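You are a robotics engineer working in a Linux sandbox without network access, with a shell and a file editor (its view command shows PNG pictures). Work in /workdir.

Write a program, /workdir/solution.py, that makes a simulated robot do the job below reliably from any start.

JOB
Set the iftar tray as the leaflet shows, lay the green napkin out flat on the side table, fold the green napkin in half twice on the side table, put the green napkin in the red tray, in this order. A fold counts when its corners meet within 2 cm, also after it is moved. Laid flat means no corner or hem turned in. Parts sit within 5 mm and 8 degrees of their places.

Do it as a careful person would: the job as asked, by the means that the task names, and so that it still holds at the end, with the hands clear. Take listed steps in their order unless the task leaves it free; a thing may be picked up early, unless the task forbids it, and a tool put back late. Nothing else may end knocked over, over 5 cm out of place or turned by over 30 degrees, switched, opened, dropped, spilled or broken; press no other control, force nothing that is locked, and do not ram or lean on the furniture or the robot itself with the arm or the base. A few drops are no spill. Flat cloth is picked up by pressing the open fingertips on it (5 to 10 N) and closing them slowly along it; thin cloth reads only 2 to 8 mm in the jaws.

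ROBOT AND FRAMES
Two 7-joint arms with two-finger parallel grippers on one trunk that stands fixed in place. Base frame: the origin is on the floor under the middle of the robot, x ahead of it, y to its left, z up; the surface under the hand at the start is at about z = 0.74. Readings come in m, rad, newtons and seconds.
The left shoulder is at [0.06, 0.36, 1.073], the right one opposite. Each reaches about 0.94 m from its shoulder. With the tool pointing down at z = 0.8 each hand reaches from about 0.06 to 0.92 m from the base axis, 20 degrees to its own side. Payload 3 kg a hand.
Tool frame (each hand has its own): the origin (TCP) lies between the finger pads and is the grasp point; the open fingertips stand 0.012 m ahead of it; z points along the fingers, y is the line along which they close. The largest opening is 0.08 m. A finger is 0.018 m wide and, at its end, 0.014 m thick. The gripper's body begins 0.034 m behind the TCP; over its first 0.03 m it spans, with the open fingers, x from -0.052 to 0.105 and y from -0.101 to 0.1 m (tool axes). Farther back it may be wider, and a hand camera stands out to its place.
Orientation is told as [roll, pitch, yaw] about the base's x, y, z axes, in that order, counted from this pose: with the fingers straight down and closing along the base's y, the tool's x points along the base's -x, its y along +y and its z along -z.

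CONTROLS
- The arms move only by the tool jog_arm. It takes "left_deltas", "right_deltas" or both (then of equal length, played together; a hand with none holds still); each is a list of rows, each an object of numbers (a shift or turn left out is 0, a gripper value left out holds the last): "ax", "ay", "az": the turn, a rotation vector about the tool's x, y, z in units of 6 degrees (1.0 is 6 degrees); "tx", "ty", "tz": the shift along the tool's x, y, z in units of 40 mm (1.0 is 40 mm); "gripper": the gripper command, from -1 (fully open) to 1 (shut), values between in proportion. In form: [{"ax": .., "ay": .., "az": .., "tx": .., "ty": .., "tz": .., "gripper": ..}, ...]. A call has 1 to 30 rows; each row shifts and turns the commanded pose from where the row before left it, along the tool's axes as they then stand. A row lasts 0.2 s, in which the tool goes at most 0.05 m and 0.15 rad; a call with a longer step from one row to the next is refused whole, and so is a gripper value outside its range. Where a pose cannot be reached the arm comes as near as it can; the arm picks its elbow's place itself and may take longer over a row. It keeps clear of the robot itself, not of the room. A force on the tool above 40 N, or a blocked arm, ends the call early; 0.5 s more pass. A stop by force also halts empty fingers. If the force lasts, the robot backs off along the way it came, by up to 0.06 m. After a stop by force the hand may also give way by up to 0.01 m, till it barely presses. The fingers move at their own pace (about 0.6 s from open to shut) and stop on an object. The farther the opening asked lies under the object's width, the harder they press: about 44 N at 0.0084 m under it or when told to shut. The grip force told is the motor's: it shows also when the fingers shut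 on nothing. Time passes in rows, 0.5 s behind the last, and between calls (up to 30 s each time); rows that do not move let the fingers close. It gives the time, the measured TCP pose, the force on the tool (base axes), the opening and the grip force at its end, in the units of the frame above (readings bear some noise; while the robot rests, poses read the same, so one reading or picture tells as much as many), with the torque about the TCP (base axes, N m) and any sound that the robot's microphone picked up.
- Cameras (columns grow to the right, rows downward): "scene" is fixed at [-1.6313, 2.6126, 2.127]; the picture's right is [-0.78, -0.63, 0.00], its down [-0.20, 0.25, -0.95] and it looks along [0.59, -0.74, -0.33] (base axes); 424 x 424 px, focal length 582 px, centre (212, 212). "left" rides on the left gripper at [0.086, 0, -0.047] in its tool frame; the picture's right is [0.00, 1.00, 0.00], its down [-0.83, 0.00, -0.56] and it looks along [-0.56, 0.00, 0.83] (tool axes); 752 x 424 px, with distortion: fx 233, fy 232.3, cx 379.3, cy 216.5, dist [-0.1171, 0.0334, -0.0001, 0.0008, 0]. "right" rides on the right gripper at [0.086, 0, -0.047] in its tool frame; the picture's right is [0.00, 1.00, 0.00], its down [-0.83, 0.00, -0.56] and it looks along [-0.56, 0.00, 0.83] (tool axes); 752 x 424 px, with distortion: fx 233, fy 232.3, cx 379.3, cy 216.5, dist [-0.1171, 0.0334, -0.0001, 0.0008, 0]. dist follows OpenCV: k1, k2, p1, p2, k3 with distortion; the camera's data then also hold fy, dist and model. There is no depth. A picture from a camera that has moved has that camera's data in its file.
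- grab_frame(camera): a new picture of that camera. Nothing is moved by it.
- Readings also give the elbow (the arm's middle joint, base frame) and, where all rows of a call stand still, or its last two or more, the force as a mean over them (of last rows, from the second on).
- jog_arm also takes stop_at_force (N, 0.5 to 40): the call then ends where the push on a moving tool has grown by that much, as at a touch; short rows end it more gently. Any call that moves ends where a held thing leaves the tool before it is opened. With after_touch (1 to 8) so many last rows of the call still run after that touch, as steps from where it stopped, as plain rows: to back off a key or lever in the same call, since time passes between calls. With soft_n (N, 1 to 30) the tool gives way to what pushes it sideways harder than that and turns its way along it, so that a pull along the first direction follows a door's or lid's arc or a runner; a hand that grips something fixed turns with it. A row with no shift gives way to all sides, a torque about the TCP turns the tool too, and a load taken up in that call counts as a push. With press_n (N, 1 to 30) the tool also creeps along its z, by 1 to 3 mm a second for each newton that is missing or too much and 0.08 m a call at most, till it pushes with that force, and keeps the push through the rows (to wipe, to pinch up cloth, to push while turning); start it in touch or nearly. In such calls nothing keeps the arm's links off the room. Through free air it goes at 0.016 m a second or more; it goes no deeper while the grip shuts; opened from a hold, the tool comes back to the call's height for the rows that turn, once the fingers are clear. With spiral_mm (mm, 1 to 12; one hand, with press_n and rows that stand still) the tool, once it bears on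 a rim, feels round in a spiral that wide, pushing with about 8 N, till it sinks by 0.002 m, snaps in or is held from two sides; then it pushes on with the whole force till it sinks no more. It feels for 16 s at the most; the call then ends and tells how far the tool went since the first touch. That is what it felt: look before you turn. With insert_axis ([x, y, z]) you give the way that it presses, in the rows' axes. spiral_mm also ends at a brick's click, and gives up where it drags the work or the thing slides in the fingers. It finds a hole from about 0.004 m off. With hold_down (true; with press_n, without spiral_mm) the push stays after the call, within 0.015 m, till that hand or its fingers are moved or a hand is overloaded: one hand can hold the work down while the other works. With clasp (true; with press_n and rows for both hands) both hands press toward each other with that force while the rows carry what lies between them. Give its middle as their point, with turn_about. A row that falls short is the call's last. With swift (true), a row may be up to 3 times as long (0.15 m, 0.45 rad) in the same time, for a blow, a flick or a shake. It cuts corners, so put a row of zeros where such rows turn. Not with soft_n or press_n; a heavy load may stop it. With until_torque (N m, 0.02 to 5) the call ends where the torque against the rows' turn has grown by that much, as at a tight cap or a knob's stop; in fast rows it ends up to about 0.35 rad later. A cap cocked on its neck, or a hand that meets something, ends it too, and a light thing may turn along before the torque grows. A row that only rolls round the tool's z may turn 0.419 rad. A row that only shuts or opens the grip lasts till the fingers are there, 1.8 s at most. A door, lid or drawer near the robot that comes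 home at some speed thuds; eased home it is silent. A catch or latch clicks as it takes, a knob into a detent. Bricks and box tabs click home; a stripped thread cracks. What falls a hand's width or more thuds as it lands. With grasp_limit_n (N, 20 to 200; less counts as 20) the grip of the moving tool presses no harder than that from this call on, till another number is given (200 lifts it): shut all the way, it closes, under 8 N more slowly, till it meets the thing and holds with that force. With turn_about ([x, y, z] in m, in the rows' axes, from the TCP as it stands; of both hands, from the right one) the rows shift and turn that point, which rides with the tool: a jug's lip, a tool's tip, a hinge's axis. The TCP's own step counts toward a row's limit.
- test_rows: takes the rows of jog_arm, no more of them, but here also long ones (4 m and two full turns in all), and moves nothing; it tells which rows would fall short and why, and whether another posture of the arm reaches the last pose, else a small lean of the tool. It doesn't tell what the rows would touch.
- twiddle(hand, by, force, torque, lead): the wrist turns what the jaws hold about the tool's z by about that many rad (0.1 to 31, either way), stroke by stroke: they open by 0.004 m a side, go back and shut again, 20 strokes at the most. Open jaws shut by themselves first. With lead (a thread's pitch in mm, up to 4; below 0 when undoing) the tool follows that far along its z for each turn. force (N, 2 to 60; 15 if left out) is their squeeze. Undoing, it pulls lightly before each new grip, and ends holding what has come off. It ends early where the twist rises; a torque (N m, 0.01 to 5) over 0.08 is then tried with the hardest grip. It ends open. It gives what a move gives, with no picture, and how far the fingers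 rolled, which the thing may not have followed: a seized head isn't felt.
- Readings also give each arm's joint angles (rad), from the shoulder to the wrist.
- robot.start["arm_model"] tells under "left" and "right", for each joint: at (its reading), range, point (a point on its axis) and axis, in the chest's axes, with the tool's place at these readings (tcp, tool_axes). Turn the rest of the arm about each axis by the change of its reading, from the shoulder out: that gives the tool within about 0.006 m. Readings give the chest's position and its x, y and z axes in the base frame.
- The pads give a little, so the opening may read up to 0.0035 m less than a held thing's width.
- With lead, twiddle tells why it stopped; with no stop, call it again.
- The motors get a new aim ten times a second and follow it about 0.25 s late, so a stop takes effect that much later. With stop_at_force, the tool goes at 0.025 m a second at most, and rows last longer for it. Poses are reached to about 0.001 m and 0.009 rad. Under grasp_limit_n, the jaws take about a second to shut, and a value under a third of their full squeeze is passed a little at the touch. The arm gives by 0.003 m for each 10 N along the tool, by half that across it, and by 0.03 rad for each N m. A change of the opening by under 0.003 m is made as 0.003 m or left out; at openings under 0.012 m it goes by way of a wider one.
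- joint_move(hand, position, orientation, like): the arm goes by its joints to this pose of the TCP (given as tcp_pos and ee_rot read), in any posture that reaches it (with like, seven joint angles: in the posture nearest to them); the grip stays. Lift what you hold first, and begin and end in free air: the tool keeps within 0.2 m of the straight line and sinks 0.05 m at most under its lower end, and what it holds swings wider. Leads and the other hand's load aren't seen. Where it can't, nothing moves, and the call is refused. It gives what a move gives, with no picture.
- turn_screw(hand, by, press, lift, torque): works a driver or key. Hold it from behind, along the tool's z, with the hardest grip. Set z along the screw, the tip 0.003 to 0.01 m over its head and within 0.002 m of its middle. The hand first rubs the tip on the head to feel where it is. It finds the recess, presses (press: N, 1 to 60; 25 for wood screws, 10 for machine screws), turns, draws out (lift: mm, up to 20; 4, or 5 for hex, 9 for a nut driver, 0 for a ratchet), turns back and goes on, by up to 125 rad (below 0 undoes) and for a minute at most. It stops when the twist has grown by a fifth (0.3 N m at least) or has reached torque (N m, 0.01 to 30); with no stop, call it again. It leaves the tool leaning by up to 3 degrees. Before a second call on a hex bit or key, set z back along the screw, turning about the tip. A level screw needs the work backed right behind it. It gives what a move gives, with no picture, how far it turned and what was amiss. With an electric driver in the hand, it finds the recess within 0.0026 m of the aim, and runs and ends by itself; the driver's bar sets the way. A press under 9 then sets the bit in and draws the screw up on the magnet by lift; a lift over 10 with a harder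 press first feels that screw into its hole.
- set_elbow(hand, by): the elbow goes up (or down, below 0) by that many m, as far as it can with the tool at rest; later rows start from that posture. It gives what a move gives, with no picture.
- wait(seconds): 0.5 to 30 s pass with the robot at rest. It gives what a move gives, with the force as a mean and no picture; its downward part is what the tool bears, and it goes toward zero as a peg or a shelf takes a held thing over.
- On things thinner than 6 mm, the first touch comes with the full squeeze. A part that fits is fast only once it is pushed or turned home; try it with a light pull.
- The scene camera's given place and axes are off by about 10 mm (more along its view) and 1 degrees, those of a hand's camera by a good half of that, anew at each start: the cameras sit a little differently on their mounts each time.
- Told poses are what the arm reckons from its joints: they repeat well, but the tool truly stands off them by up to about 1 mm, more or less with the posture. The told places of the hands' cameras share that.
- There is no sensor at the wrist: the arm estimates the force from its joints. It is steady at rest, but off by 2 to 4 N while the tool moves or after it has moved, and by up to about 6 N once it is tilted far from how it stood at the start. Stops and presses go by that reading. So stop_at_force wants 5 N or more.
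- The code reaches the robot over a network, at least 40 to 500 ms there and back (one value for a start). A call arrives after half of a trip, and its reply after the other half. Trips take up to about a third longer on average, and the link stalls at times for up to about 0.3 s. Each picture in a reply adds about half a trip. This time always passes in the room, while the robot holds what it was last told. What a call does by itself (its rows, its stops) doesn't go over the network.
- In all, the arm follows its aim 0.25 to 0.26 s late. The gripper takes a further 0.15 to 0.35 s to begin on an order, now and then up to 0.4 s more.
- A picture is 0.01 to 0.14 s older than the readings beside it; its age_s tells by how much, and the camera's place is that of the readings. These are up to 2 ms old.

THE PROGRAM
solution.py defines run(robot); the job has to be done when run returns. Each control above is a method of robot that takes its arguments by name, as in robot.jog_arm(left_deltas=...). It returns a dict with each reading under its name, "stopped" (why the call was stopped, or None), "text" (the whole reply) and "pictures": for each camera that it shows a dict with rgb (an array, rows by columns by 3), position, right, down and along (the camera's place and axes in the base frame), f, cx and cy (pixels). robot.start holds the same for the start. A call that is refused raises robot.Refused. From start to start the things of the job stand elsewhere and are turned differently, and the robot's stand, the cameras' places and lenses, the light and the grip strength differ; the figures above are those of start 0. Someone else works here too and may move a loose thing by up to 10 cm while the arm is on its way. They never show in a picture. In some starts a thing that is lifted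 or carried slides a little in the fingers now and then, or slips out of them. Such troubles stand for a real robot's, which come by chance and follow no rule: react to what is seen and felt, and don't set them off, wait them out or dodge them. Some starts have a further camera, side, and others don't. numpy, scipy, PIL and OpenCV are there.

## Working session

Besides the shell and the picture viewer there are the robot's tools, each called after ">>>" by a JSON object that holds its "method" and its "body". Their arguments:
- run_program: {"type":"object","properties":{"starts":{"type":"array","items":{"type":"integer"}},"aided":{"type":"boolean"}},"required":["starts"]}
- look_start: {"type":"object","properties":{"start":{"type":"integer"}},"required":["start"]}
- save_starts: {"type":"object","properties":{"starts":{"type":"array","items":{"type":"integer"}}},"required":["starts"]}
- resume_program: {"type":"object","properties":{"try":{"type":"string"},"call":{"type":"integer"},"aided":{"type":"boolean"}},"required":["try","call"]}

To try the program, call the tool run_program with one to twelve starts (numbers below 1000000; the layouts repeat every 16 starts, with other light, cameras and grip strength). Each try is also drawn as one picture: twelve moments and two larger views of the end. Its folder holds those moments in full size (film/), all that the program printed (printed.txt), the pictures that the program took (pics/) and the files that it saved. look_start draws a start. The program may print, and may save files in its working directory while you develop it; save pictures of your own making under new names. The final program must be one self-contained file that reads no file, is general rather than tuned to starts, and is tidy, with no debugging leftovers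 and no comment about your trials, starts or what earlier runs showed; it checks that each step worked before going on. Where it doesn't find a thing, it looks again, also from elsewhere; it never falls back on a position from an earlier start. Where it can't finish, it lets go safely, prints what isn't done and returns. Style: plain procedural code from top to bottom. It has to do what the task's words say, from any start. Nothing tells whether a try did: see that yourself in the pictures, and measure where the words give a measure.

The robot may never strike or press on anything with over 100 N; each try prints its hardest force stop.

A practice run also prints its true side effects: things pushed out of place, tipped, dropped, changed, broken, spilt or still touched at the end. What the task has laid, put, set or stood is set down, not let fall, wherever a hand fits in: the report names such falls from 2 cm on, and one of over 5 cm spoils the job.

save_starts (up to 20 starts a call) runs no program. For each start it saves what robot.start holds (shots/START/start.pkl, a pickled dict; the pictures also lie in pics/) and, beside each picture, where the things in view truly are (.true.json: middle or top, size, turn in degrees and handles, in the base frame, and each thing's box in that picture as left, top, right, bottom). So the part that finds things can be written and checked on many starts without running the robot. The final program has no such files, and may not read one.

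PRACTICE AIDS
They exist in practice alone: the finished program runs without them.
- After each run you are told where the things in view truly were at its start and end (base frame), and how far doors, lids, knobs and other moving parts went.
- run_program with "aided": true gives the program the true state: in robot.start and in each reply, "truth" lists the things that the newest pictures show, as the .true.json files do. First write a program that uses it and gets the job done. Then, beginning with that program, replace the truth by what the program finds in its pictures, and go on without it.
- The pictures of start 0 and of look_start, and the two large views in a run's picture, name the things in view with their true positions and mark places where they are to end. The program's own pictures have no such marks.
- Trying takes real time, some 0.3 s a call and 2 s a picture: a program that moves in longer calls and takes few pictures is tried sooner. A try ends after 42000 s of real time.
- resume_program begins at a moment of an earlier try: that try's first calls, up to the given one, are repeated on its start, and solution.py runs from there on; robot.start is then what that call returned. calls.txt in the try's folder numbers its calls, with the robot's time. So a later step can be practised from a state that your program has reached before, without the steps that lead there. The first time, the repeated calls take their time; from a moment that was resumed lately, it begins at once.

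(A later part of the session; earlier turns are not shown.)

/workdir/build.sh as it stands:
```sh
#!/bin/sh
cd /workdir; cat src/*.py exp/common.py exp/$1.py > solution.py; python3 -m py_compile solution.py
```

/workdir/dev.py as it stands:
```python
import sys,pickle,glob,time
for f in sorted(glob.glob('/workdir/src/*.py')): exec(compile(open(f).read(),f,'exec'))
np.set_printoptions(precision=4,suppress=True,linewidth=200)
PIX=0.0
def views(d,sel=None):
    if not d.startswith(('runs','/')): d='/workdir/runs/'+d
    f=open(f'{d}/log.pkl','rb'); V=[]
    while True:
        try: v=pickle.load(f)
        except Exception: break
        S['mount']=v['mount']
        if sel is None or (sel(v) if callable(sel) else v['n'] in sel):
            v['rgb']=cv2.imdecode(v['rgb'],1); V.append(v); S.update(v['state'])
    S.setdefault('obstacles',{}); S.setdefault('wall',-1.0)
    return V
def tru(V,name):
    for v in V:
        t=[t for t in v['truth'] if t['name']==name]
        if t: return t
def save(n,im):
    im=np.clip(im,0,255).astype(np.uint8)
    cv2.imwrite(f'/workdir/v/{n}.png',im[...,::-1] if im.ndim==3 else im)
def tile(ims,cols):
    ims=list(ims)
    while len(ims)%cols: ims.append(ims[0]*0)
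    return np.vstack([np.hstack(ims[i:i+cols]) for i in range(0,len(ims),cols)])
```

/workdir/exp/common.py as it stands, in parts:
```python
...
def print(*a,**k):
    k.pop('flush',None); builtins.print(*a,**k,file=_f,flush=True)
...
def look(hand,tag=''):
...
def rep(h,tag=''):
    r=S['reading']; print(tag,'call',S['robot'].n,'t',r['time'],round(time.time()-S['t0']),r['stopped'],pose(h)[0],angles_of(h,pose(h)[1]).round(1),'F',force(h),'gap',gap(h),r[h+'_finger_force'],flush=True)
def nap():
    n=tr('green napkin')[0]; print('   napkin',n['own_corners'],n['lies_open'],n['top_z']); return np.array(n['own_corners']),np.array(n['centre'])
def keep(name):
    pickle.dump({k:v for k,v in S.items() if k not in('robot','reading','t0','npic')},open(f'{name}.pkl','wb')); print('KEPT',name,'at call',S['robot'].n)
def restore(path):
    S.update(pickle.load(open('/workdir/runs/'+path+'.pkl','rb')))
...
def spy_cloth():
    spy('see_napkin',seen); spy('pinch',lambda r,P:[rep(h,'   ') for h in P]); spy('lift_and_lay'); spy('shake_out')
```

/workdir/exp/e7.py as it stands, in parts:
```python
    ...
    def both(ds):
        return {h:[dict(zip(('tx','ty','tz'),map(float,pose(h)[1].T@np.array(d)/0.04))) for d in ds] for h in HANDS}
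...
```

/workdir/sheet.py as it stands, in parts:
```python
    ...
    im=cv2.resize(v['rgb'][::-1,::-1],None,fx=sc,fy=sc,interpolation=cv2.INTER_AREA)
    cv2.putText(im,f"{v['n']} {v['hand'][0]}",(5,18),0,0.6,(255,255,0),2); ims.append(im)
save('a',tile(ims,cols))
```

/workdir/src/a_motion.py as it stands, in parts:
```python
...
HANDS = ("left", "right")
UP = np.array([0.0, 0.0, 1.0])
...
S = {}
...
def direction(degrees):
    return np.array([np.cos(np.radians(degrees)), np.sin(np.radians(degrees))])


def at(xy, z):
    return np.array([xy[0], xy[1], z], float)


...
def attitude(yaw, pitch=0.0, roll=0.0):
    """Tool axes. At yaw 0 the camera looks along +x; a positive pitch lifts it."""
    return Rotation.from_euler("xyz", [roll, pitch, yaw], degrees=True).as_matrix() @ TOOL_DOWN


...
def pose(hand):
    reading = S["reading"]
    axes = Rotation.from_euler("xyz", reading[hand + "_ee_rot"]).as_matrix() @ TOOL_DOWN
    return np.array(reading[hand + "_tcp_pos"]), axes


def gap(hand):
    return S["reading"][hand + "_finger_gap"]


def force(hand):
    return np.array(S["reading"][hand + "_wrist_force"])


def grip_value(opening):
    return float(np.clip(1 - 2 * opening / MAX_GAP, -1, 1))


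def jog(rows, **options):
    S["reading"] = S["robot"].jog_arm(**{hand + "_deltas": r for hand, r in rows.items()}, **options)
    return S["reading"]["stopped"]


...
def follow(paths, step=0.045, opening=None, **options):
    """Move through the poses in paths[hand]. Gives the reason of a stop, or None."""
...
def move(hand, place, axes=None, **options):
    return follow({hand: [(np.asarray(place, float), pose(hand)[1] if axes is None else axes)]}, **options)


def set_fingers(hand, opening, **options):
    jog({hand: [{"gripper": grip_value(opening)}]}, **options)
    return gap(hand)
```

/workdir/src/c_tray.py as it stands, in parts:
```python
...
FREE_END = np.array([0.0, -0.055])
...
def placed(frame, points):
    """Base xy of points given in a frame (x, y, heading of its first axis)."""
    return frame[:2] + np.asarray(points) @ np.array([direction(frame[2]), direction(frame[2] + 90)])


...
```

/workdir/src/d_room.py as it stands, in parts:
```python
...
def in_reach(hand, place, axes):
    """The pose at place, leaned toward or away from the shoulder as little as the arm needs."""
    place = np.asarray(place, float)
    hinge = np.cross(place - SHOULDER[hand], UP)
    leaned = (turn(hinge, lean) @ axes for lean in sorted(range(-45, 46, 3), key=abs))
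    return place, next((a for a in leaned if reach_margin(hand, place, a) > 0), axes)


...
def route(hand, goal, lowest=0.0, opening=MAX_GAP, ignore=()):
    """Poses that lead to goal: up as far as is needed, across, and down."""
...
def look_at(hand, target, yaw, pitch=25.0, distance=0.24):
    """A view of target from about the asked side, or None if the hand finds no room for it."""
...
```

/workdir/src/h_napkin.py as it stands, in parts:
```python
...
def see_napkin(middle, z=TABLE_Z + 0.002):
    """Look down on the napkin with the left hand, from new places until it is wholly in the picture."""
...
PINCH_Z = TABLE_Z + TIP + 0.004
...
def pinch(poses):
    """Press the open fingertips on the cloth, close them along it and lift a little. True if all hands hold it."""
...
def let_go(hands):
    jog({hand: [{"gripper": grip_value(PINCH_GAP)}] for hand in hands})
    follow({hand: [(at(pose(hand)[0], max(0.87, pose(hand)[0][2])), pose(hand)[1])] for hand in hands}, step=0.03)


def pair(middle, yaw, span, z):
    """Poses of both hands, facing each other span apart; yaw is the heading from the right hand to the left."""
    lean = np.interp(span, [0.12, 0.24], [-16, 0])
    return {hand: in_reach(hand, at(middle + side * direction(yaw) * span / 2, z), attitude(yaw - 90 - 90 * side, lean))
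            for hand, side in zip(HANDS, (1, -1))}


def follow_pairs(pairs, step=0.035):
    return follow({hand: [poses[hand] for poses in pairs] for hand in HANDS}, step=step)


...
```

View /workdir/v/a.png

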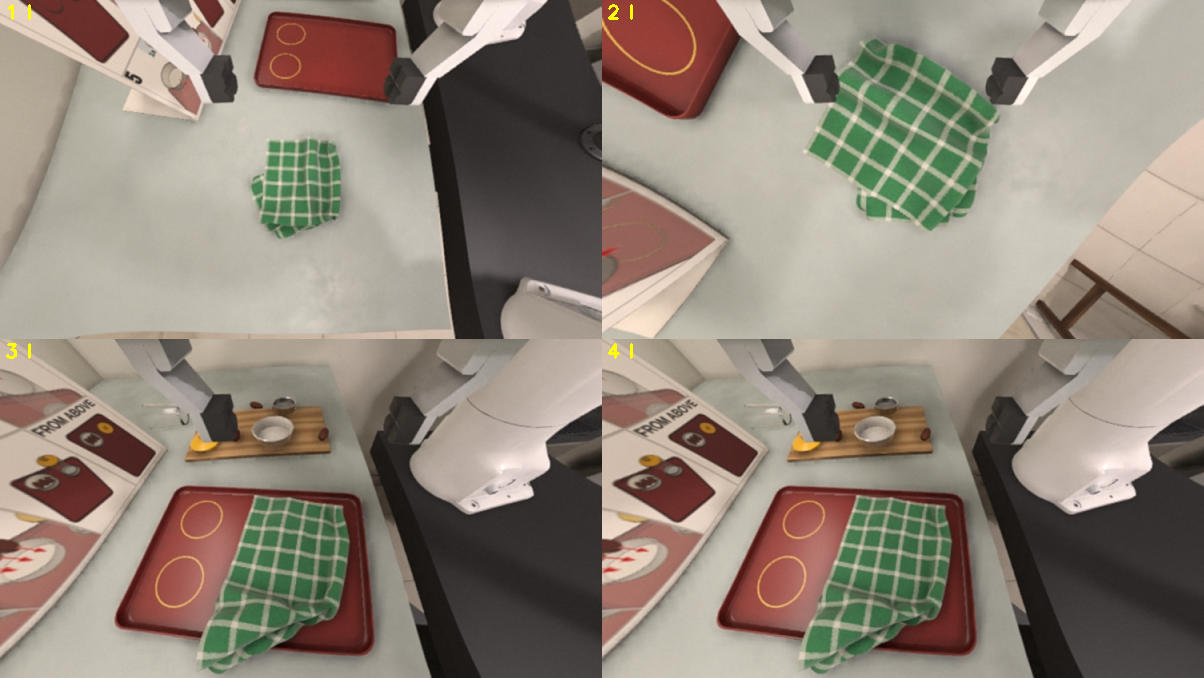

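```bash
cd /workdir
cat >> exp/common.py <<'E'
RUNNO=int(os.path.basename(os.getcwd())[:3]) if 'start' in os.getcwd() else -1
def tpinch(P,w,n,step=0.007):
    for h,(p,A) in P.items(): follow({h:route(h,(p+0.04*UP,A),0.83,w)},opening=w)
    follow({h:[g] for h,g in P.items()},step=0.015)
    jog({h:[{}]*4+[{'gripper':grip_value(o)} for o in np.arange(w-step,0.0115,-step)]+[{'gripper':1},{}] for h in P},press_n=n,grasp_limit_n=200)
    return [(round(pose(h)[0][2],4),gap(h),S['reading'][h+'_finger_force'],force(h)[2]) for h in P]
E
cat > exp/e8.py <<'E'
def main(robot):
    restore('012_start4/fold1'); h='left'
    move('right',[0.42,-0.45,1.0])
    T=[((0.418,0.20),0,.03,.04,7),((0.417,0.13),0,.012,.04,7),((0.416,0.06),0,.02,.06,7),((0.495,0.28),-90,.045,.07,7),((0.51,-0.02),90,.03,.04,11)]
    for e,d,i,w,n in T:
        xy=np.array(e)+i*direction(d); A=attitude(-90 if d==0 else 0)
        r=tpinch({h:(at(xy,PINCH_Z),A)},w,n)
        move(h,at(xy+0.008*direction(d),PINCH_Z+0.03),step=0.008); look(h); print('TEST',i,w,n,r,gap(h),S['reading']['left_finger_force'])
        move(h,at(xy,PINCH_Z),step=0.01); jog({h:[{}]*3+[{'gripper':grip_value(w)}]},press_n=5); move(h,at(xy,0.83),step=0.02); look(h); nap()
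E
./build.sh e8
```

```text
(no output)
```

>>> {"method": "resume_program", "body": {"try": "012_start4", "call": 44, "aided": true}}

```text
start 4: the program ran to its end; ended at 233 s after 46 calls; force stops 0; side effects: none; picture: runs/014_start4/film.png
truly, at the start (base frame, m): red tray middle [0.424, -0.219, 0.748], turned -97.0 degrees; steel coaster middle [0.376, -0.582, 0.758], turned 56.0 degrees; tea glass middle [0.663, -0.561, 0.767], turned -85.0 degrees; glass cover middle [0.543, -0.46, 0.766], turned -90.0 degrees; date bowl middle [0.398, -0.469, 0.762], turned -90.0 degrees; date middle [0.294, -0.461, 0.759], turned -115.0 degrees; date middle [0.449, -0.606, 0.749], turned 149.0 degrees; date middle [0.479, -0.473, 0.759], turned 92.0 degrees; green napkin middle [0.398, 0.035, 0.757], its own corners [[0.36, 0.022, 0.741], [0.319, 0.079, 0.743], [0.37, 0.103, 0.759], [0.468, -0.062, 0.741]], 31% lying open; side table top [0.625, -0.265, 0.74], turned -90.0 degrees; red tray top [0.369, -0.213, 0.744], turned -97.0 degrees; wooden board middle [0.433, -0.504, 0.745], turned -90.0 degrees; iftar tray leaflet middle [0.768, -0.273, 0.873], turned -100.0 degrees
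truly, at the end (base frame, m): red tray middle [0.424, -0.219, 0.748], turned -97.0 degrees; steel coaster middle [0.376, -0.582, 0.758], turned 56.0 degrees; tea glass middle [0.663, -0.561, 0.767], turned -85.0 degrees; glass cover middle [0.543, -0.46, 0.766], turned -90.0 degrees; date bowl middle [0.398, -0.469, 0.762], turned -90.0 degrees; date middle [0.294, -0.461, 0.759], turned -115.0 degrees; date middle [0.449, -0.606, 0.749], turned 149.0 degrees; date middle [0.479, -0.473, 0.759], turned 92.0 degrees; green napkin middle [0.473, 0.122, 0.744], its own corners [[0.419, 0.273, 0.741], [0.43, -0.008, 0.741], [0.401, -0.033, 0.741], [0.417, 0.247, 0.741]], 50% lying open; side table top [0.625, -0.265, 0.74], turned -90.0 degrees; red tray top [0.369, -0.213, 0.744], turned -97.0 degrees; wooden board middle [0.433, -0.504, 0.745], turned -90.0 degrees; iftar tray leaflet middle [0.768, -0.273, 0.873], turned -100.0 degrees
```

```bash
cd /workdir; grep -v pic runs/014_start4/log.txt; cat > crop.py <<'E'
from dev import *
# crop.py run cols scale [pics] : the middle of the pictures, round the fingers
d,cols,sc=sys.argv[1],int(sys.argv[2]),float(sys.argv[3]); sel=[]
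for a in sys.argv[4:]: sel+=list(range(int(a.split('-')[0]),int(a.split('-')[-1])+1))
ims=[]
for r in d.split(','):
  for v in views(r,sel or None):
    im=cv2.resize(v['rgb'][::-1,::-1][0:300,222:522],None,fx=sc,fy=sc,interpolation=cv2.INTER_AREA)
    cv2.putText(im,f"{v['n']} {v['hand'][0]}",(5,18),0,0.6,(255,255,0),2); ims.append(im)
save('a',tile(ims,cols))
E
python3 crop.py 014_start4 4 1
```

```text
TEST 0.03 0.04 7 [(np.float64(0.754), 0.0022, 8.5, np.float64(7.7))] 0.0022 8.3
   napkin [[0.402, 0.276, 0.741], [0.451, -0.009, 0.743], [0.408, -0.025, 0.741], [0.405, 0.25, 0.742]] 0.49 0.761
TEST 0.012 0.04 7 [(np.float64(0.7541), 0.0022, 5.8, np.float64(5.5))] 0.0022 6.3
   napkin [[0.399, 0.276, 0.741], [0.447, -0.009, 0.742], [0.395, -0.026, 0.741], [0.401, 0.25, 0.741]] 0.5 0.761
TEST 0.02 0.06 7 [(np.float64(0.754), 0.0033, 7.2, np.float64(7.3))] 0.0033 6.9
   napkin [[0.396, 0.27, 0.741], [0.408, -0.007, 0.752], [0.374, -0.017, 0.745], [0.396, 0.244, 0.741]] 0.49 0.762
TEST 0.045 0.07 7 [(np.float64(0.7541), 0.0024, 4.9, np.float64(7.4))] 0.0022 4.0
   napkin [[0.411, 0.294, 0.741], [0.413, 0.004, 0.753], [0.385, -0.013, 0.741], [0.409, 0.268, 0.741]] 0.5 0.764
TEST 0.03 0.04 11 [(np.float64(0.7538), 0.0033, 10.3, np.float64(10.2))] 0.0033 9.7
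   napkin [[0.419, 0.273, 0.741], [0.43, -0.008, 0.741], [0.401, -0.033, 0.741], [0.417, 0.247, 0.741]] 0.5 0.759
```

View /workdir/v/a.png

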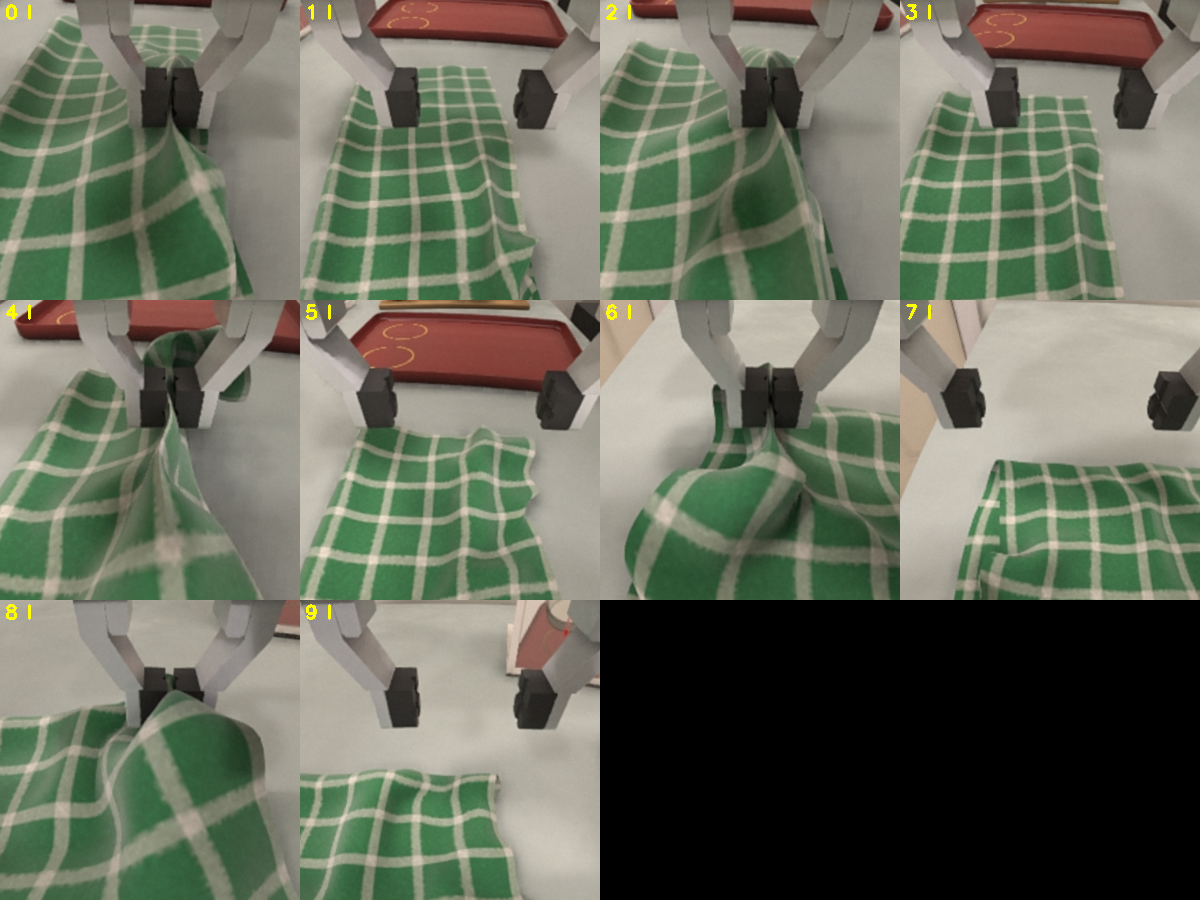

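```bash
cd /workdir
cat > exp/e8.py <<'E'
def rub(h,w,n,step=0.005):
    jog({h:[{}]*3+[{'gripper':grip_value(o),'tx':0.001} for o in np.arange(w-step,0.0115,-step)]+[{'gripper':1},{}]},press_n=n,grasp_limit_n=200)
    print('   rub',w,n,'t',S['reading']['time'],round(pose(h)[0][2],4),gap(h),S['reading'][h+'_finger_force'],force(h)[2])
def main(robot):
    restore('012_start4/fold1'); h='left'
    move('right',[0.42,-0.45,1.0])
    T=[((0.437,0.13),.04,(11,15,20)),((0.437,0.225),.04,(15,20,7)),((0.445,0.04),.04,(20,15,7)),((0.55,0.13),.04,(7,11,15)),((0.5,0.21),.05,(11,15,20)),((0.51,0.05),.05,(15,20,7))]
    for xy,w,ns in T:
        A=attitude(0); print('TEST',xy)
        follow({h:route(h,(at(xy,PINCH_Z+0.03),A),0.8,w)},opening=w); move(h,at(xy,PINCH_Z),step=0.015)
        for n in ns:
            rub(h,w,n); two=gap(h)>0.0028; look(h)
            jog({h:[{}]+[{'gripper':grip_value(w)}]},press_n=n)
            if two: break
        move(h,at(xy,0.8),step=0.02); nap()
    see_napkin(S['spot'])
E
./build.sh e8
```

```text
(no output)
```

>>> {"method": "resume_program", "body": {"try": "012_start4", "call": 44, "aided": true}}

```text
start 4: the program ran to its end; ended at 258 s after 54 calls; force stops 1, the hardest at 49 N; side effects: none; picture: runs/015_start4/film.png
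truly, at the start (base frame, m): red tray middle [0.424, -0.219, 0.748], turned -97.0 degrees; steel coaster middle [0.376, -0.582, 0.758], turned 56.0 degrees; tea glass middle [0.663, -0.561, 0.767], turned -85.0 degrees; glass cover middle [0.543, -0.46, 0.766], turned -90.0 degrees; date bowl middle [0.398, -0.469, 0.762], turned -90.0 degrees; date middle [0.294, -0.461, 0.759], turned -115.0 degrees; date middle [0.449, -0.606, 0.749], turned 149.0 degrees; date middle [0.479, -0.473, 0.759], turned 92.0 degrees; green napkin middle [0.398, 0.035, 0.757], its own corners [[0.36, 0.022, 0.741], [0.319, 0.079, 0.743], [0.37, 0.103, 0.759], [0.468, -0.062, 0.741]], 31% lying open; side table top [0.625, -0.265, 0.74], turned -90.0 degrees; red tray top [0.369, -0.213, 0.744], turned -97.0 degrees; wooden board middle [0.433, -0.504, 0.745], turned -90.0 degrees; iftar tray leaflet middle [0.768, -0.273, 0.873], turned -100.0 degrees
truly, at the end (base frame, m): red tray middle [0.424, -0.219, 0.748], turned -97.0 degrees; steel coaster middle [0.376, -0.582, 0.758], turned 56.0 degrees; tea glass middle [0.663, -0.561, 0.767], turned -85.0 degrees; glass cover middle [0.543, -0.46, 0.766], turned -90.0 degrees; date bowl middle [0.398, -0.469, 0.762], turned -90.0 degrees; date middle [0.294, -0.461, 0.759], turned -115.0 degrees; date middle [0.449, -0.606, 0.749], turned 149.0 degrees; date middle [0.479, -0.473, 0.759], turned 92.0 degrees; green napkin middle [0.489, 0.137, 0.743], its own corners [[0.429, 0.29, 0.741], [0.43, 0.008, 0.743], [0.412, -0.005, 0.742], [0.427, 0.28, 0.747]], 48% lying open; side table top [0.625, -0.265, 0.74], turned -90.0 degrees; red tray top [0.369, -0.213, 0.744], turned -97.0 degrees; wooden board middle [0.433, -0.504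, 0.745], turned -90.0 degrees; iftar tray leaflet middle [0.768, -0.273, 0.873], turned -100.0 degrees
```

```bash
cd /workdir; grep -v pic runs/015_start4/log.txt | cut -c1-250; python3 crop.py 015_start4 5 0.8; tail -22 runs/015_start4/calls.txt | cut -c1-150 | head -8
```

```text
TEST (0.437, 0.13)
   rub 0.04 11 t 136.9 0.7539 0.002 32.0 15.4
   rub 0.04 15 t 146.8 0.7539 0.004 3.6 12.7
   napkin [[0.417, 0.282, 0.741], [0.448, -0.002, 0.743], [0.415, -0.02, 0.741], [0.414, 0.267, 0.746]] 0.49 0.756
TEST (0.437, 0.225)
   rub 0.04 15 t 158.4 0.7545 0.0018 31.9 2.5
   rub 0.04 20 t 170.3 0.7541 0.002 32.5 11.9
    ! 18 jog_arm stopped in row 2 (left hand): the force on the tool passed its limit at 49 N (the readings are from after the stop); the commanded pose is now the measured one
   rub 0.04 7 t 175.5 0.7542 0.002 31.9 4.9
   napkin [[0.426, 0.291, 0.741], [0.427, 0.011, 0.743], [0.392, -0.004, 0.741], [0.429, 0.282, 0.748]] 0.49 0.761
TEST (0.445, 0.04)
   rub 0.04 20 t 190.7 0.7538 0.0053 3.4 18.8
   napkin [[0.425, 0.289, 0.741], [0.427, 0.009, 0.743], [0.394, -0.004, 0.741], [0.429, 0.281, 0.747]] 0.49 0.762
TEST (0.55, 0.13)
   rub 0.04 7 t 201.6 0.7536 0.0018 32.1 7.2
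   rub 0.04 11 t 208.7 0.7534 0.002 31.7 11.0
   rub 0.04 15 t 219.5 0.7534 0.0046 4.3 14.1
   napkin [[0.425, 0.292, 0.741], [0.425, 0.003, 0.742], [0.402, -0.009, 0.741], [0.426, 0.282, 0.747]] 0.5 0.755
TEST (0.5, 0.21)
   rub 0.05 11 t 236.2 0.7535 0.0051 4.6 10.7
   napkin [[0.428, 0.295, 0.741], [0.431, 0.012, 0.743], [0.408, 0.001, 0.741], [0.425, 0.283, 0.747]] 0.48 0.755
TEST (0.51, 0.05)
   rub 0.05 15 t 249.2 0.7537 0.011 32.2 15.0
   napkin [[0.429, 0.29, 0.741], [0.43, 0.008, 0.743], [0.412, -0.005, 0.742], [0.427, 0.28, 0.747]] 0.48 0.755
77 203.7 s jog_arm
78 208.7 s jog_arm
79 209.0 s grab_frame
80 210.9 s jog_arm
81 219.5 s jog_arm
82 219.8 s grab_frame
83 221.8 s jog_arm
84 223.2 s jog_arm
```

View /workdir/v/a.png

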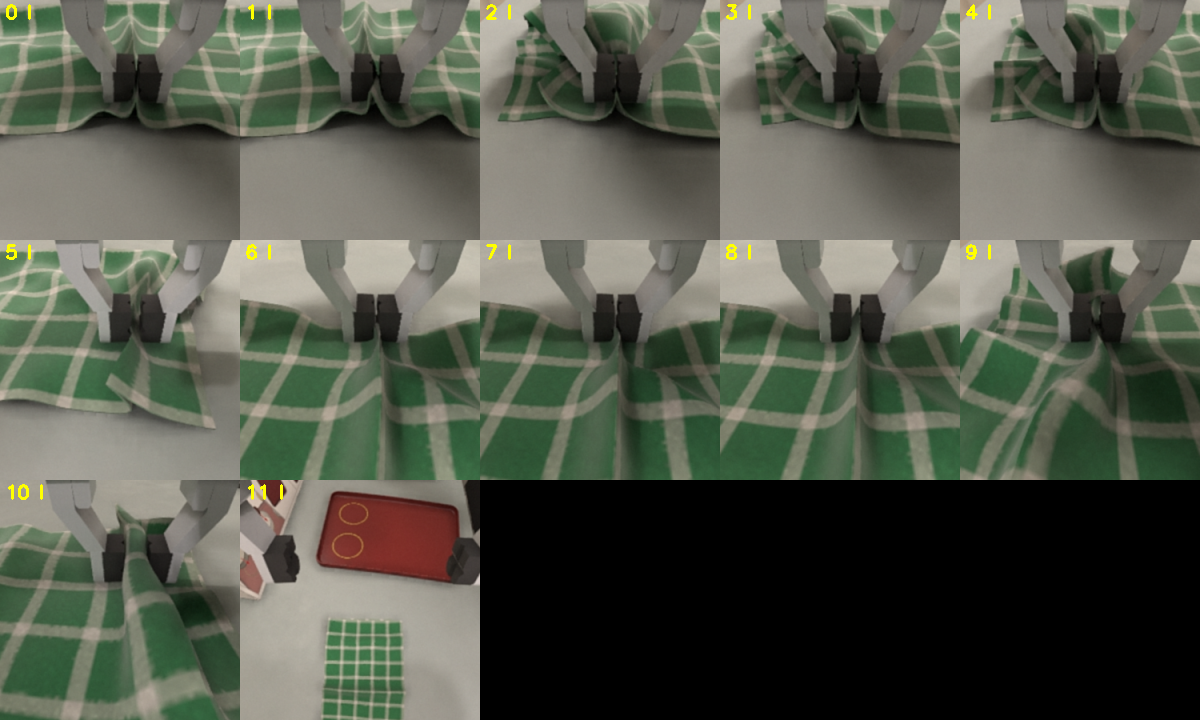

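```bash
cd /workdir
cat > exp/e8.py <<'E'
def main(robot):
    restore('013_start4/fold1'); spy_cloth(); m=np.array([0.4935,0.1208])
    pinch(pair(m,43.15,0.105,PINCH_Z)); look('right'); look('left')
    for z in (0.82,0.87,0.94):
        follow_pairs([pair(m,43.15,0.105,z)],0.015); look('right'); look('left'); rep('right'); rep('left'); nap()
    robot.wait(seconds=3); look('right'); nap()
E
./build.sh e8
```

```text
(no output)
```

>>> {"method": "resume_program", "body": {"try": "013_start4", "call": 44, "aided": true}}

```text
start 4: the program ran to its end; ended at 166 s after 18 calls; force stops 0; side effects: napkin is still touched; picture: runs/016_start4/film.png
truly, at the start (base frame, m): red tray middle [0.424, -0.219, 0.748], turned -97.0 degrees; steel coaster middle [0.376, -0.582, 0.758], turned 56.0 degrees; tea glass middle [0.663, -0.561, 0.767], turned -85.0 degrees; glass cover middle [0.543, -0.46, 0.766], turned -90.0 degrees; date bowl middle [0.398, -0.469, 0.762], turned -90.0 degrees; date middle [0.294, -0.461, 0.759], turned -115.0 degrees; date middle [0.449, -0.606, 0.749], turned 149.0 degrees; date middle [0.479, -0.473, 0.759], turned 92.0 degrees; green napkin middle [0.398, 0.035, 0.757], its own corners [[0.36, 0.022, 0.741], [0.319, 0.079, 0.743], [0.37, 0.103, 0.759], [0.468, -0.062, 0.741]], 31% lying open; side table top [0.625, -0.265, 0.74], turned -90.0 degrees; red tray top [0.369, -0.213, 0.744], turned -97.0 degrees; wooden board middle [0.433, -0.504, 0.745], turned -90.0 degrees; iftar tray leaflet middle [0.768, -0.273, 0.873], turned -100.0 degrees
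truly, at the end (base frame, m): red tray middle [0.424, -0.219, 0.748], turned -97.0 degrees; steel coaster middle [0.376, -0.582, 0.758], turned 56.0 degrees; tea glass middle [0.663, -0.561, 0.767], turned -85.0 degrees; glass cover middle [0.543, -0.46, 0.766], turned -90.0 degrees; date bowl middle [0.398, -0.469, 0.762], turned -90.0 degrees; date middle [0.449, -0.606, 0.749], turned 149.0 degrees; date middle [0.479, -0.473, 0.759], turned 92.0 degrees; green napkin middle [0.506, 0.129, 0.863], its own corners [[0.485, 0.127, 0.764], [0.508, 0.114, 0.782], [0.443, 0.064, 0.795], [0.454, 0.082, 0.809]], 10% lying open; side table top [0.625, -0.265, 0.74], turned -90.0 degrees; red tray top [0.369, -0.213, 0.744], turned -97.0 degrees
```

```bash
cd /workdir; grep -v pic runs/016_start4/log.txt | cut -c1-200; python3 crop.py 016_start4 4 1 0-7
```

```text
pinch call 5 t 152.7: {..} -> True
    call 5 t 152.7 137 None [0.5306 0.1559 0.7718] [-136.6  -16.3   -0.4] F [-3.2 -1.8 -2.3] gap 0.0029 11.0
    call 5 t 152.7 137 None [0.4554 0.0838 0.7726] [ 43.2 -15.7   0. ] F [ 2.1  1.9 -1.1] gap 0.0022 5.4
 call 10 t 155.3 188 None [0.4548 0.0849 0.8197] [ 43.2 -15.8   0. ] F [1.8 3.7 1.2] gap 0.0022 5.2
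 call 10 t 155.3 188 None [0.5316 0.157  0.8205] [-136.9  -16.     0.1] F [-3.6 -3.3  0.1] gap 0.0029 11.4
   napkin [[0.383, 0.175, 0.741], [0.534, 0.025, 0.743], [0.501, -0.01, 0.741], [0.393, 0.137, 0.745]] 0.37 0.826
 call 13 t 157.9 223 None [0.4555 0.0847 0.8704] [ 43.2 -16.1  -0.1] F [ 2.6  3.7 -1.3] gap 0.0022 5.0
 call 13 t 157.9 223 None [0.5314 0.1572 0.8693] [-137.1  -16.     0.2] F [-1.6 -2.6  0.3] gap 0.0029 11.3
   napkin [[0.433, 0.139, 0.741], [0.504, 0.068, 0.746], [0.468, 0.028, 0.741], [0.443, 0.092, 0.75]] 0.19 0.875
 call 16 t 160.6 263 None [0.4554 0.0851 0.9406] [ 43.2 -16.2   0. ] F [ 1.9  4.3 -1.2] gap 0.0022 5.1
 call 16 t 160.6 263 None [0.5322 0.157  0.9403] [-137.   -16.     0.1] F [-3.6 -2.  -1. ] gap 0.0029 10.8
   napkin [[0.486, 0.126, 0.764], [0.509, 0.114, 0.782], [0.442, 0.064, 0.795], [0.455, 0.082, 0.809]] 0.1 0.946
   napkin [[0.485, 0.127, 0.764], [0.508, 0.114, 0.782], [0.443, 0.064, 0.795], [0.454, 0.082, 0.809]] 0.1 0.946
```

View /workdir/v/a.png

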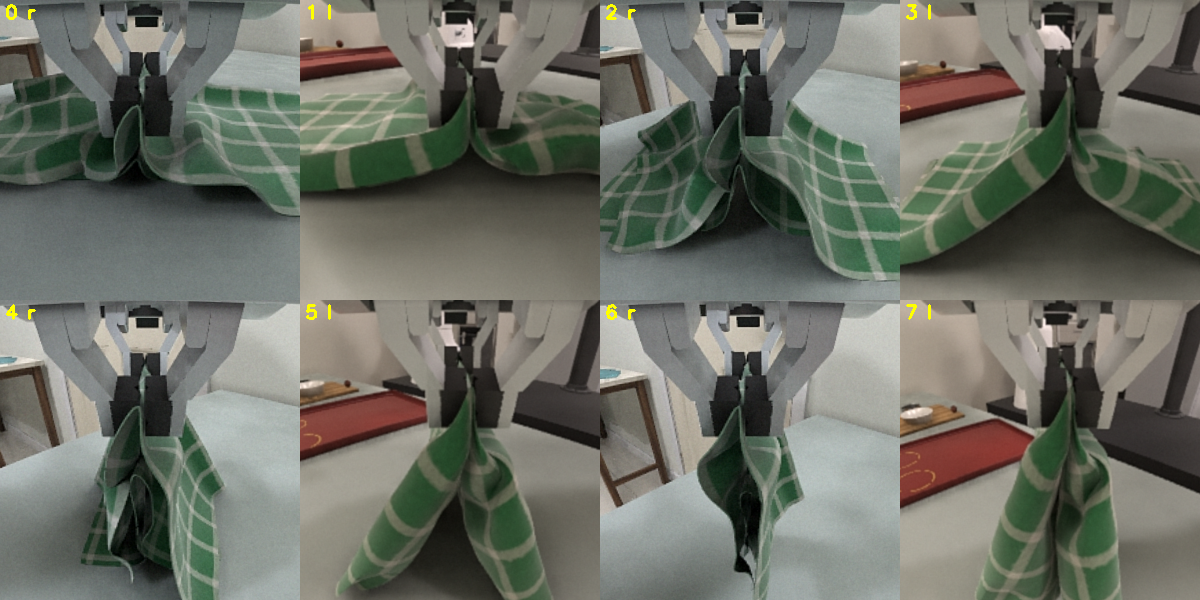

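```bash
cd /workdir
cat >> exp/common.py <<'E'
def rub(h,w,n,step=0.005):
    jog({h:[{}]*3+[{'gripper':grip_value(o)} for o in np.arange(w-step,0.0115,-step)]+[{'gripper':1},{}]},press_n=n,grasp_limit_n=200)
    print('   rub',w,n,'t',S['reading']['time'],round(pose(h)[0][2],4),gap(h),S['reading'][h+'_finger_force'],force(h)[2])
def thick(h,xy,A,tries,want):
    w=tries[0][0]; follow({h:route(h,(at(xy,PINCH_Z+0.04),A),0.82,w)},opening=w); move(h,at(xy,PINCH_Z+0.002),step=0.015)
    for i,(w,n) in enumerate(tries):
        if i: jog({h:[{}]+[{'gripper':grip_value(w)}]},press_n=6)
        rub(h,w,n)
        if gap(h)>want: break
E
cat > exp/e8.py <<'E'
def main(robot):
    restore('012_start4/fold1'); h='left'; spy_cloth()
    move('right',[0.42,-0.45,1.0])
    c=np.array([0.483,0.131]); A=attitude(0)
    thick(h,c,A,[(0.05,11),(0.05,14),(0.055,14)],0.0028)
    for z in (0.79,0.93): move(h,at(c,z),step=0.02); look(h); rep(h); nap()
    follow({h:[(at(c+[0,dy],z),A) for dy,z in ((0.09,0.93),(0.07,0.9),(0,0.82),(-0.045,0.772),(-0.075,0.76))]},step=0.02); look(h); nap()
    let_go([h]); n=see_napkin(S['spot']); keep('fold2')
    e=np.array([n['middle'][0],n['outline'][:,1].min()+0.015])
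    thick(h,e,A,[(0.05,9),(0.05,14)],0.0028)
    for d,z in ((0.01,0.79),(0.06,0.93)): move(h,at(e+[0,d],z),step=0.02); look(h); rep(h); nap()
    g=placed(S['tray'],FREE_END); A=attitude(-97); way=direction(173)
    follow({h:[(at(g+way*d,z),A) for d,z in ((-0.085,0.93),(-0.07,0.9),(0,0.82),(0.04,0.775),(0.06,0.765))]},step=0.025); look(h); nap()
    let_go([h]); look(h); nap()
E
./build.sh e8
```

```text
(no output)
```

>>> {"method": "resume_program", "body": {"try": "012_start4", "call": 44, "aided": true}}

```text
start 4: the program ran to its end; ended at 190 s after 26 calls; force stops 0; side effects: none; picture: runs/017_start4/film.png
truly, at the start (base frame, m): red tray middle [0.424, -0.219, 0.748], turned -97.0 degrees; steel coaster middle [0.376, -0.582, 0.758], turned 56.0 degrees; tea glass middle [0.663, -0.561, 0.767], turned -85.0 degrees; glass cover middle [0.543, -0.46, 0.766], turned -90.0 degrees; date bowl middle [0.398, -0.469, 0.762], turned -90.0 degrees; date middle [0.294, -0.461, 0.759], turned -115.0 degrees; date middle [0.449, -0.606, 0.749], turned 149.0 degrees; date middle [0.479, -0.473, 0.759], turned 92.0 degrees; green napkin middle [0.398, 0.035, 0.757], its own corners [[0.36, 0.022, 0.741], [0.319, 0.079, 0.743], [0.37, 0.103, 0.759], [0.468, -0.062, 0.741]], 31% lying open; side table top [0.625, -0.265, 0.74], turned -90.0 degrees; red tray top [0.369, -0.213, 0.744], turned -97.0 degrees; wooden board middle [0.433, -0.504, 0.745], turned -90.0 degrees; iftar tray leaflet middle [0.768, -0.273, 0.873], turned -100.0 degrees
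truly, at the end (base frame, m): red tray middle [0.424, -0.219, 0.748], turned -97.0 degrees; steel coaster middle [0.376, -0.582, 0.758], turned 56.0 degrees; tea glass middle [0.663, -0.561, 0.767], turned -85.0 degrees; glass cover middle [0.543, -0.46, 0.766], turned -90.0 degrees; date bowl middle [0.398, -0.469, 0.762], turned -90.0 degrees; date middle [0.294, -0.461, 0.759], turned -115.0 degrees; date middle [0.449, -0.606, 0.749], turned 149.0 degrees; date middle [0.479, -0.473, 0.759], turned 92.0 degrees; green napkin middle [0.396, -0.228, 0.76], its own corners [[0.508, -0.206, 0.745], [0.506, -0.236, 0.745], [0.412, -0.196, 0.751], [0.414, -0.181, 0.752]], 20% lying open; side table top [0.625, -0.265, 0.74], turned -90.0 degrees; red tray top [0.369, -0.213, 0.744], turned -97.0 degrees; wooden board middle [0.433, -0.504, 0.745], turned -90.0 degrees; iftar tray leaflet middle [0.768, -0.273, 0.873], turned -100.0 degrees
```

```bash
cd /workdir; grep -v pic runs/017_start4/log.txt | cut -c1-200; python3 crop.py 017_start4 4 1
```

```text
   rub 0.05 11 t 141.8 0.7536 0.0042 4.0 12.5
 call 6 t 143.4 169 None [0.4819 0.1323 0.7857] [-0.3  0.1  0. ] F [ 1.8 -0.1 -0.1] gap 0.0018 32.0
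   napkin [[0.419, 0.274, 0.741], [0.451, -0.005, 0.752], [0.401, 0.009, 0.741], [0.418, 0.255, 0.746]] 0.46 0.787
 call 8 t 146.3 205 None [0.4825 0.1308 0.9296] [-0.3  0.1  0. ] F [ 0.8 -1.1  0.6] gap 0.0018 32.1
   napkin [[0.546, 0.229, 0.741], [0.54, 0.051, 0.752], [0.414, 0.112, 0.778], [0.426, 0.135, 0.783]] 0.19 0.931
   napkin [[0.569, 0.24, 0.741], [0.546, 0.107, 0.751], [0.406, 0.18, 0.742], [0.416, 0.187, 0.752]] 0.29 0.785
see_napkin call 14 t 159.5: [0.49  0.125] -> {..}
   area 0.273 True [0.498  0.1411 6.4993] [0.1825 0.1785] [0.0128 0.0347 0.0024 0.0646] hems [(124, -84), (100, 5)]
   napkin [[0.569, 0.24, 0.741], [0.546, 0.113, 0.751], [0.402, 0.183, 0.741], [0.414, 0.192, 0.747]] 0.28 0.785
KEPT fold2 at call 14
   rub 0.05 9 t 175.1 0.7552 0.0081 9.3 9.1
 call 19 t 176.8 454 None [0.4906 0.0695 0.7862] [ 0.  -0.1 -0.1] F [2.  1.8 0.5] gap 0.0018 31.7
   napkin [[0.569, 0.24, 0.741], [0.551, 0.1, 0.752], [0.402, 0.17, 0.741], [0.418, 0.174, 0.746]] 0.28 0.788
 call 21 t 179.7 492 None [0.4917 0.1165 0.9307] [ 0.   0.  -0.1] F [ 1.5 -0.5  0.2] gap 0.0018 32.2
   napkin [[0.567, 0.204, 0.741], [0.552, 0.093, 0.754], [0.432, 0.091, 0.769], [0.439, 0.111, 0.779]] 0.16 0.932
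   napkin [[0.504, -0.209, 0.745], [0.501, -0.238, 0.745], [0.402, -0.196, 0.764], [0.4, -0.182, 0.767]] 0.21 0.8
   napkin [[0.508, -0.206, 0.745], [0.506, -0.236, 0.745], [0.412, -0.196, 0.751], [0.414, -0.181, 0.752]] 0.2 0.798
```

View /workdir/v/a.png

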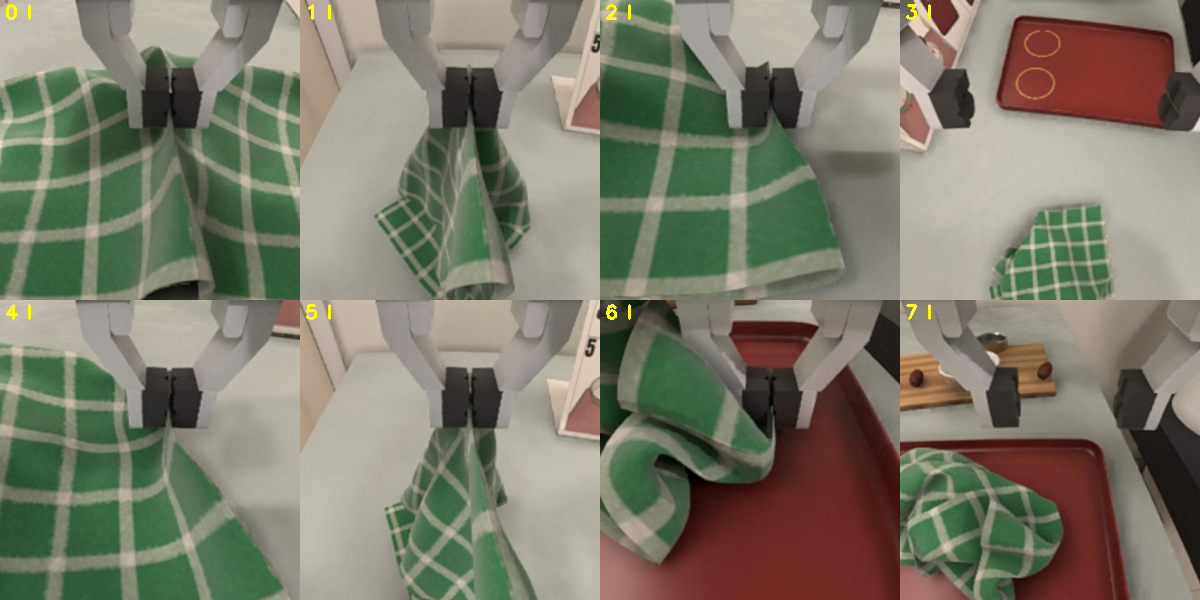

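```bash
cd /workdir
cat > exp/e8.py <<'E'
def away(spot): follow({"right": route("right", in_reach("right", at(spot - [0.05, 0.36], 0.98), attitude(70)))})
def main(robot):
    restore('013_start4/fold1'); spy_cloth(); m=np.array([0.4935,0.1208]); spot=S['spot']
    P=lambda z:pair(m,43.15,0.105,z)
    pinch({'left':P(PINCH_Z)['left']}); move('left',*P(0.80)['left'],step=0.015)
    h='right'; follow({h:route(h,P(0.82)[h],0.86,0.04)},opening=0.04); look(h); nap()
    for i in range(4):
        follow({'left':[P(0.775)['left']],h:[P(PINCH_Z+0.002)[h]]},step=0.015); look(h)
        rub(h,0.04,7,0.007); follow_pairs([P(0.8)],0.01); look(h); rep(h); nap()
        if gap(h)>0.0027: break
        follow_pairs([P(0.775)],0.01); set_fingers(h,0.04)
    end=spot+[-0.06,-0.05]; way=np.array([-1.,0])
    follow_pairs([P(0.9),pair(end-way*0.18,90,0.105,0.94)],0.025); look(h); rep(h); nap()
    follow_pairs([pair(end-way*b,90,0.105,0.752+z) for b,z in ((.15,.15),(.075,.068),(.03,.02),(0,.008))],0.025); nap()
    let_go(HANDS); away(spot); n=see_napkin(spot); keep('fold2')
    look_at('left',at(n['middle'],0.74),-150,45,0.2)
E
./build.sh e8
```

```text
(no output)
```

>>> {"method": "resume_program", "body": {"try": "013_start4", "call": 44, "aided": true}}

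```text
start 4: the program ran to its end; ended at 217 s after 36 calls; force stops 0; side effects: none; picture: runs/018_start4/film.png
truly, at the start (base frame, m): red tray middle [0.424, -0.219, 0.748], turned -97.0 degrees; steel coaster middle [0.376, -0.582, 0.758], turned 56.0 degrees; tea glass middle [0.663, -0.561, 0.767], turned -85.0 degrees; glass cover middle [0.543, -0.46, 0.766], turned -90.0 degrees; date bowl middle [0.398, -0.469, 0.762], turned -90.0 degrees; date middle [0.294, -0.461, 0.759], turned -115.0 degrees; date middle [0.449, -0.606, 0.749], turned 149.0 degrees; date middle [0.479, -0.473, 0.759], turned 92.0 degrees; green napkin middle [0.398, 0.035, 0.757], its own corners [[0.36, 0.022, 0.741], [0.319, 0.079, 0.743], [0.37, 0.103, 0.759], [0.468, -0.062, 0.741]], 31% lying open; side table top [0.625, -0.265, 0.74], turned -90.0 degrees; red tray top [0.369, -0.213, 0.744], turned -97.0 degrees; wooden board middle [0.433, -0.504, 0.745], turned -90.0 degrees; iftar tray leaflet middle [0.768, -0.273, 0.873], turned -100.0 degrees
truly, at the end (base frame, m): red tray middle [0.424, -0.219, 0.748], turned -97.0 degrees; steel coaster middle [0.376, -0.582, 0.758], turned 56.0 degrees; tea glass middle [0.663, -0.561, 0.767], turned -85.0 degrees; glass cover middle [0.543, -0.46, 0.766], turned -90.0 degrees; date bowl middle [0.398, -0.469, 0.762], turned -90.0 degrees; date middle [0.479, -0.473, 0.759], turned 92.0 degrees; green napkin middle [0.472, 0.079, 0.75], its own corners [[0.506, 0.003, 0.741], [0.545, 0.039, 0.751], [0.541, -0.007, 0.741], [0.473, -0.02, 0.741]], 28% lying open; side table top [0.625, -0.265, 0.74], turned -90.0 degrees; red tray top [0.369, -0.213, 0.744], turned -97.0 degrees; wooden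 board middle [0.433, -0.504, 0.745], turned -90.0 degrees; iftar tray leaflet middle [0.768, -0.273, 0.873], turned -100.0 degrees
```

```bash
cd /workdir; grep -v pic runs/018_start4/log.txt | cut -c1-200; python3 crop.py 018_start4 4 1
```

```text
pinch call 4 t 148.0: {..} -> True
    call 4 t 148.0 114 None [0.532  0.1569 0.7737] [-136.7  -15.8    0.1] F [ 0.5  0.7 -1.2] gap 0.0026 6.1
   napkin [[0.376, 0.182, 0.741], [0.545, 0.025, 0.743], [0.533, -0.012, 0.741], [0.381, 0.168, 0.744]] 0.39 0.809
   rub 0.04 7 t 160.7 0.7576 0.0033 32.2 9.7
 call 12 t 162.5 223 None [0.4551 0.0833 0.7951] [ 42.8 -15.1  -0.3] F [-2.3  0.6  0.3] gap 0.0022 32.1
   napkin [[0.379, 0.15, 0.741], [0.526, 0.029, 0.744], [0.502, -0.004, 0.741], [0.384, 0.123, 0.744]] 0.36 0.809
   rub 0.04 7 t 176.8 0.7558 0.0029 7.1 7.2
 call 19 t 178.8 366 None [0.4552 0.084  0.796 ] [ 43.1 -15.9  -0.2] F [ 0.2  1.6 -1.5] gap 0.0026 6.3
   napkin [[0.382, 0.133, 0.741], [0.519, 0.029, 0.743], [0.488, -0.002, 0.741], [0.393, 0.097, 0.743]] 0.35 0.816
   rub 0.04 7 t 192.7 0.7562 0.0029 7.7 7.2
 call 26 t 194.5 503 None [0.4546 0.0839 0.7951] [ 43.1 -15.6  -0. ] F [-2.1  1.3 -1.4] gap 0.0029 8.3
   napkin [[0.395, 0.1, 0.741], [0.514, 0.029, 0.742], [0.48, -0.001, 0.741], [0.409, 0.078, 0.744]] 0.32 0.826
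 call 28 t 199.1 549 None [0.6089 0.0246 0.9399] [ 89.8 -15.9  -0.1] F [-0.2 -0.4 -0.5] gap 0.0029 7.6
   napkin [[0.61, -0.003, 0.852], [0.631, 0.047, 0.82], [0.618, 0.0, 0.834], [0.614, -0.006, 0.874]] 0.11 0.971
   napkin [[0.504, 0.005, 0.741], [0.537, 0.042, 0.753], [0.533, -0.004, 0.741], [0.468, -0.016, 0.745]] 0.24 0.791
see_napkin call 34 t 212.4: [0.49  0.125] -> {..}
   area 0.265 True [ 0.4786  0.0694 79.3151] [0.1789 0.163 ] [0.0269 0.0211 0.0342 0.0101] hems [(135, 75), (88, -178), (59, 162)]
   napkin [[0.506, 0.003, 0.741], [0.545, 0.039, 0.751], [0.541, -0.007, 0.741], [0.473, -0.02, 0.741]] 0.28 0.787
KEPT fold2 at call 34
```

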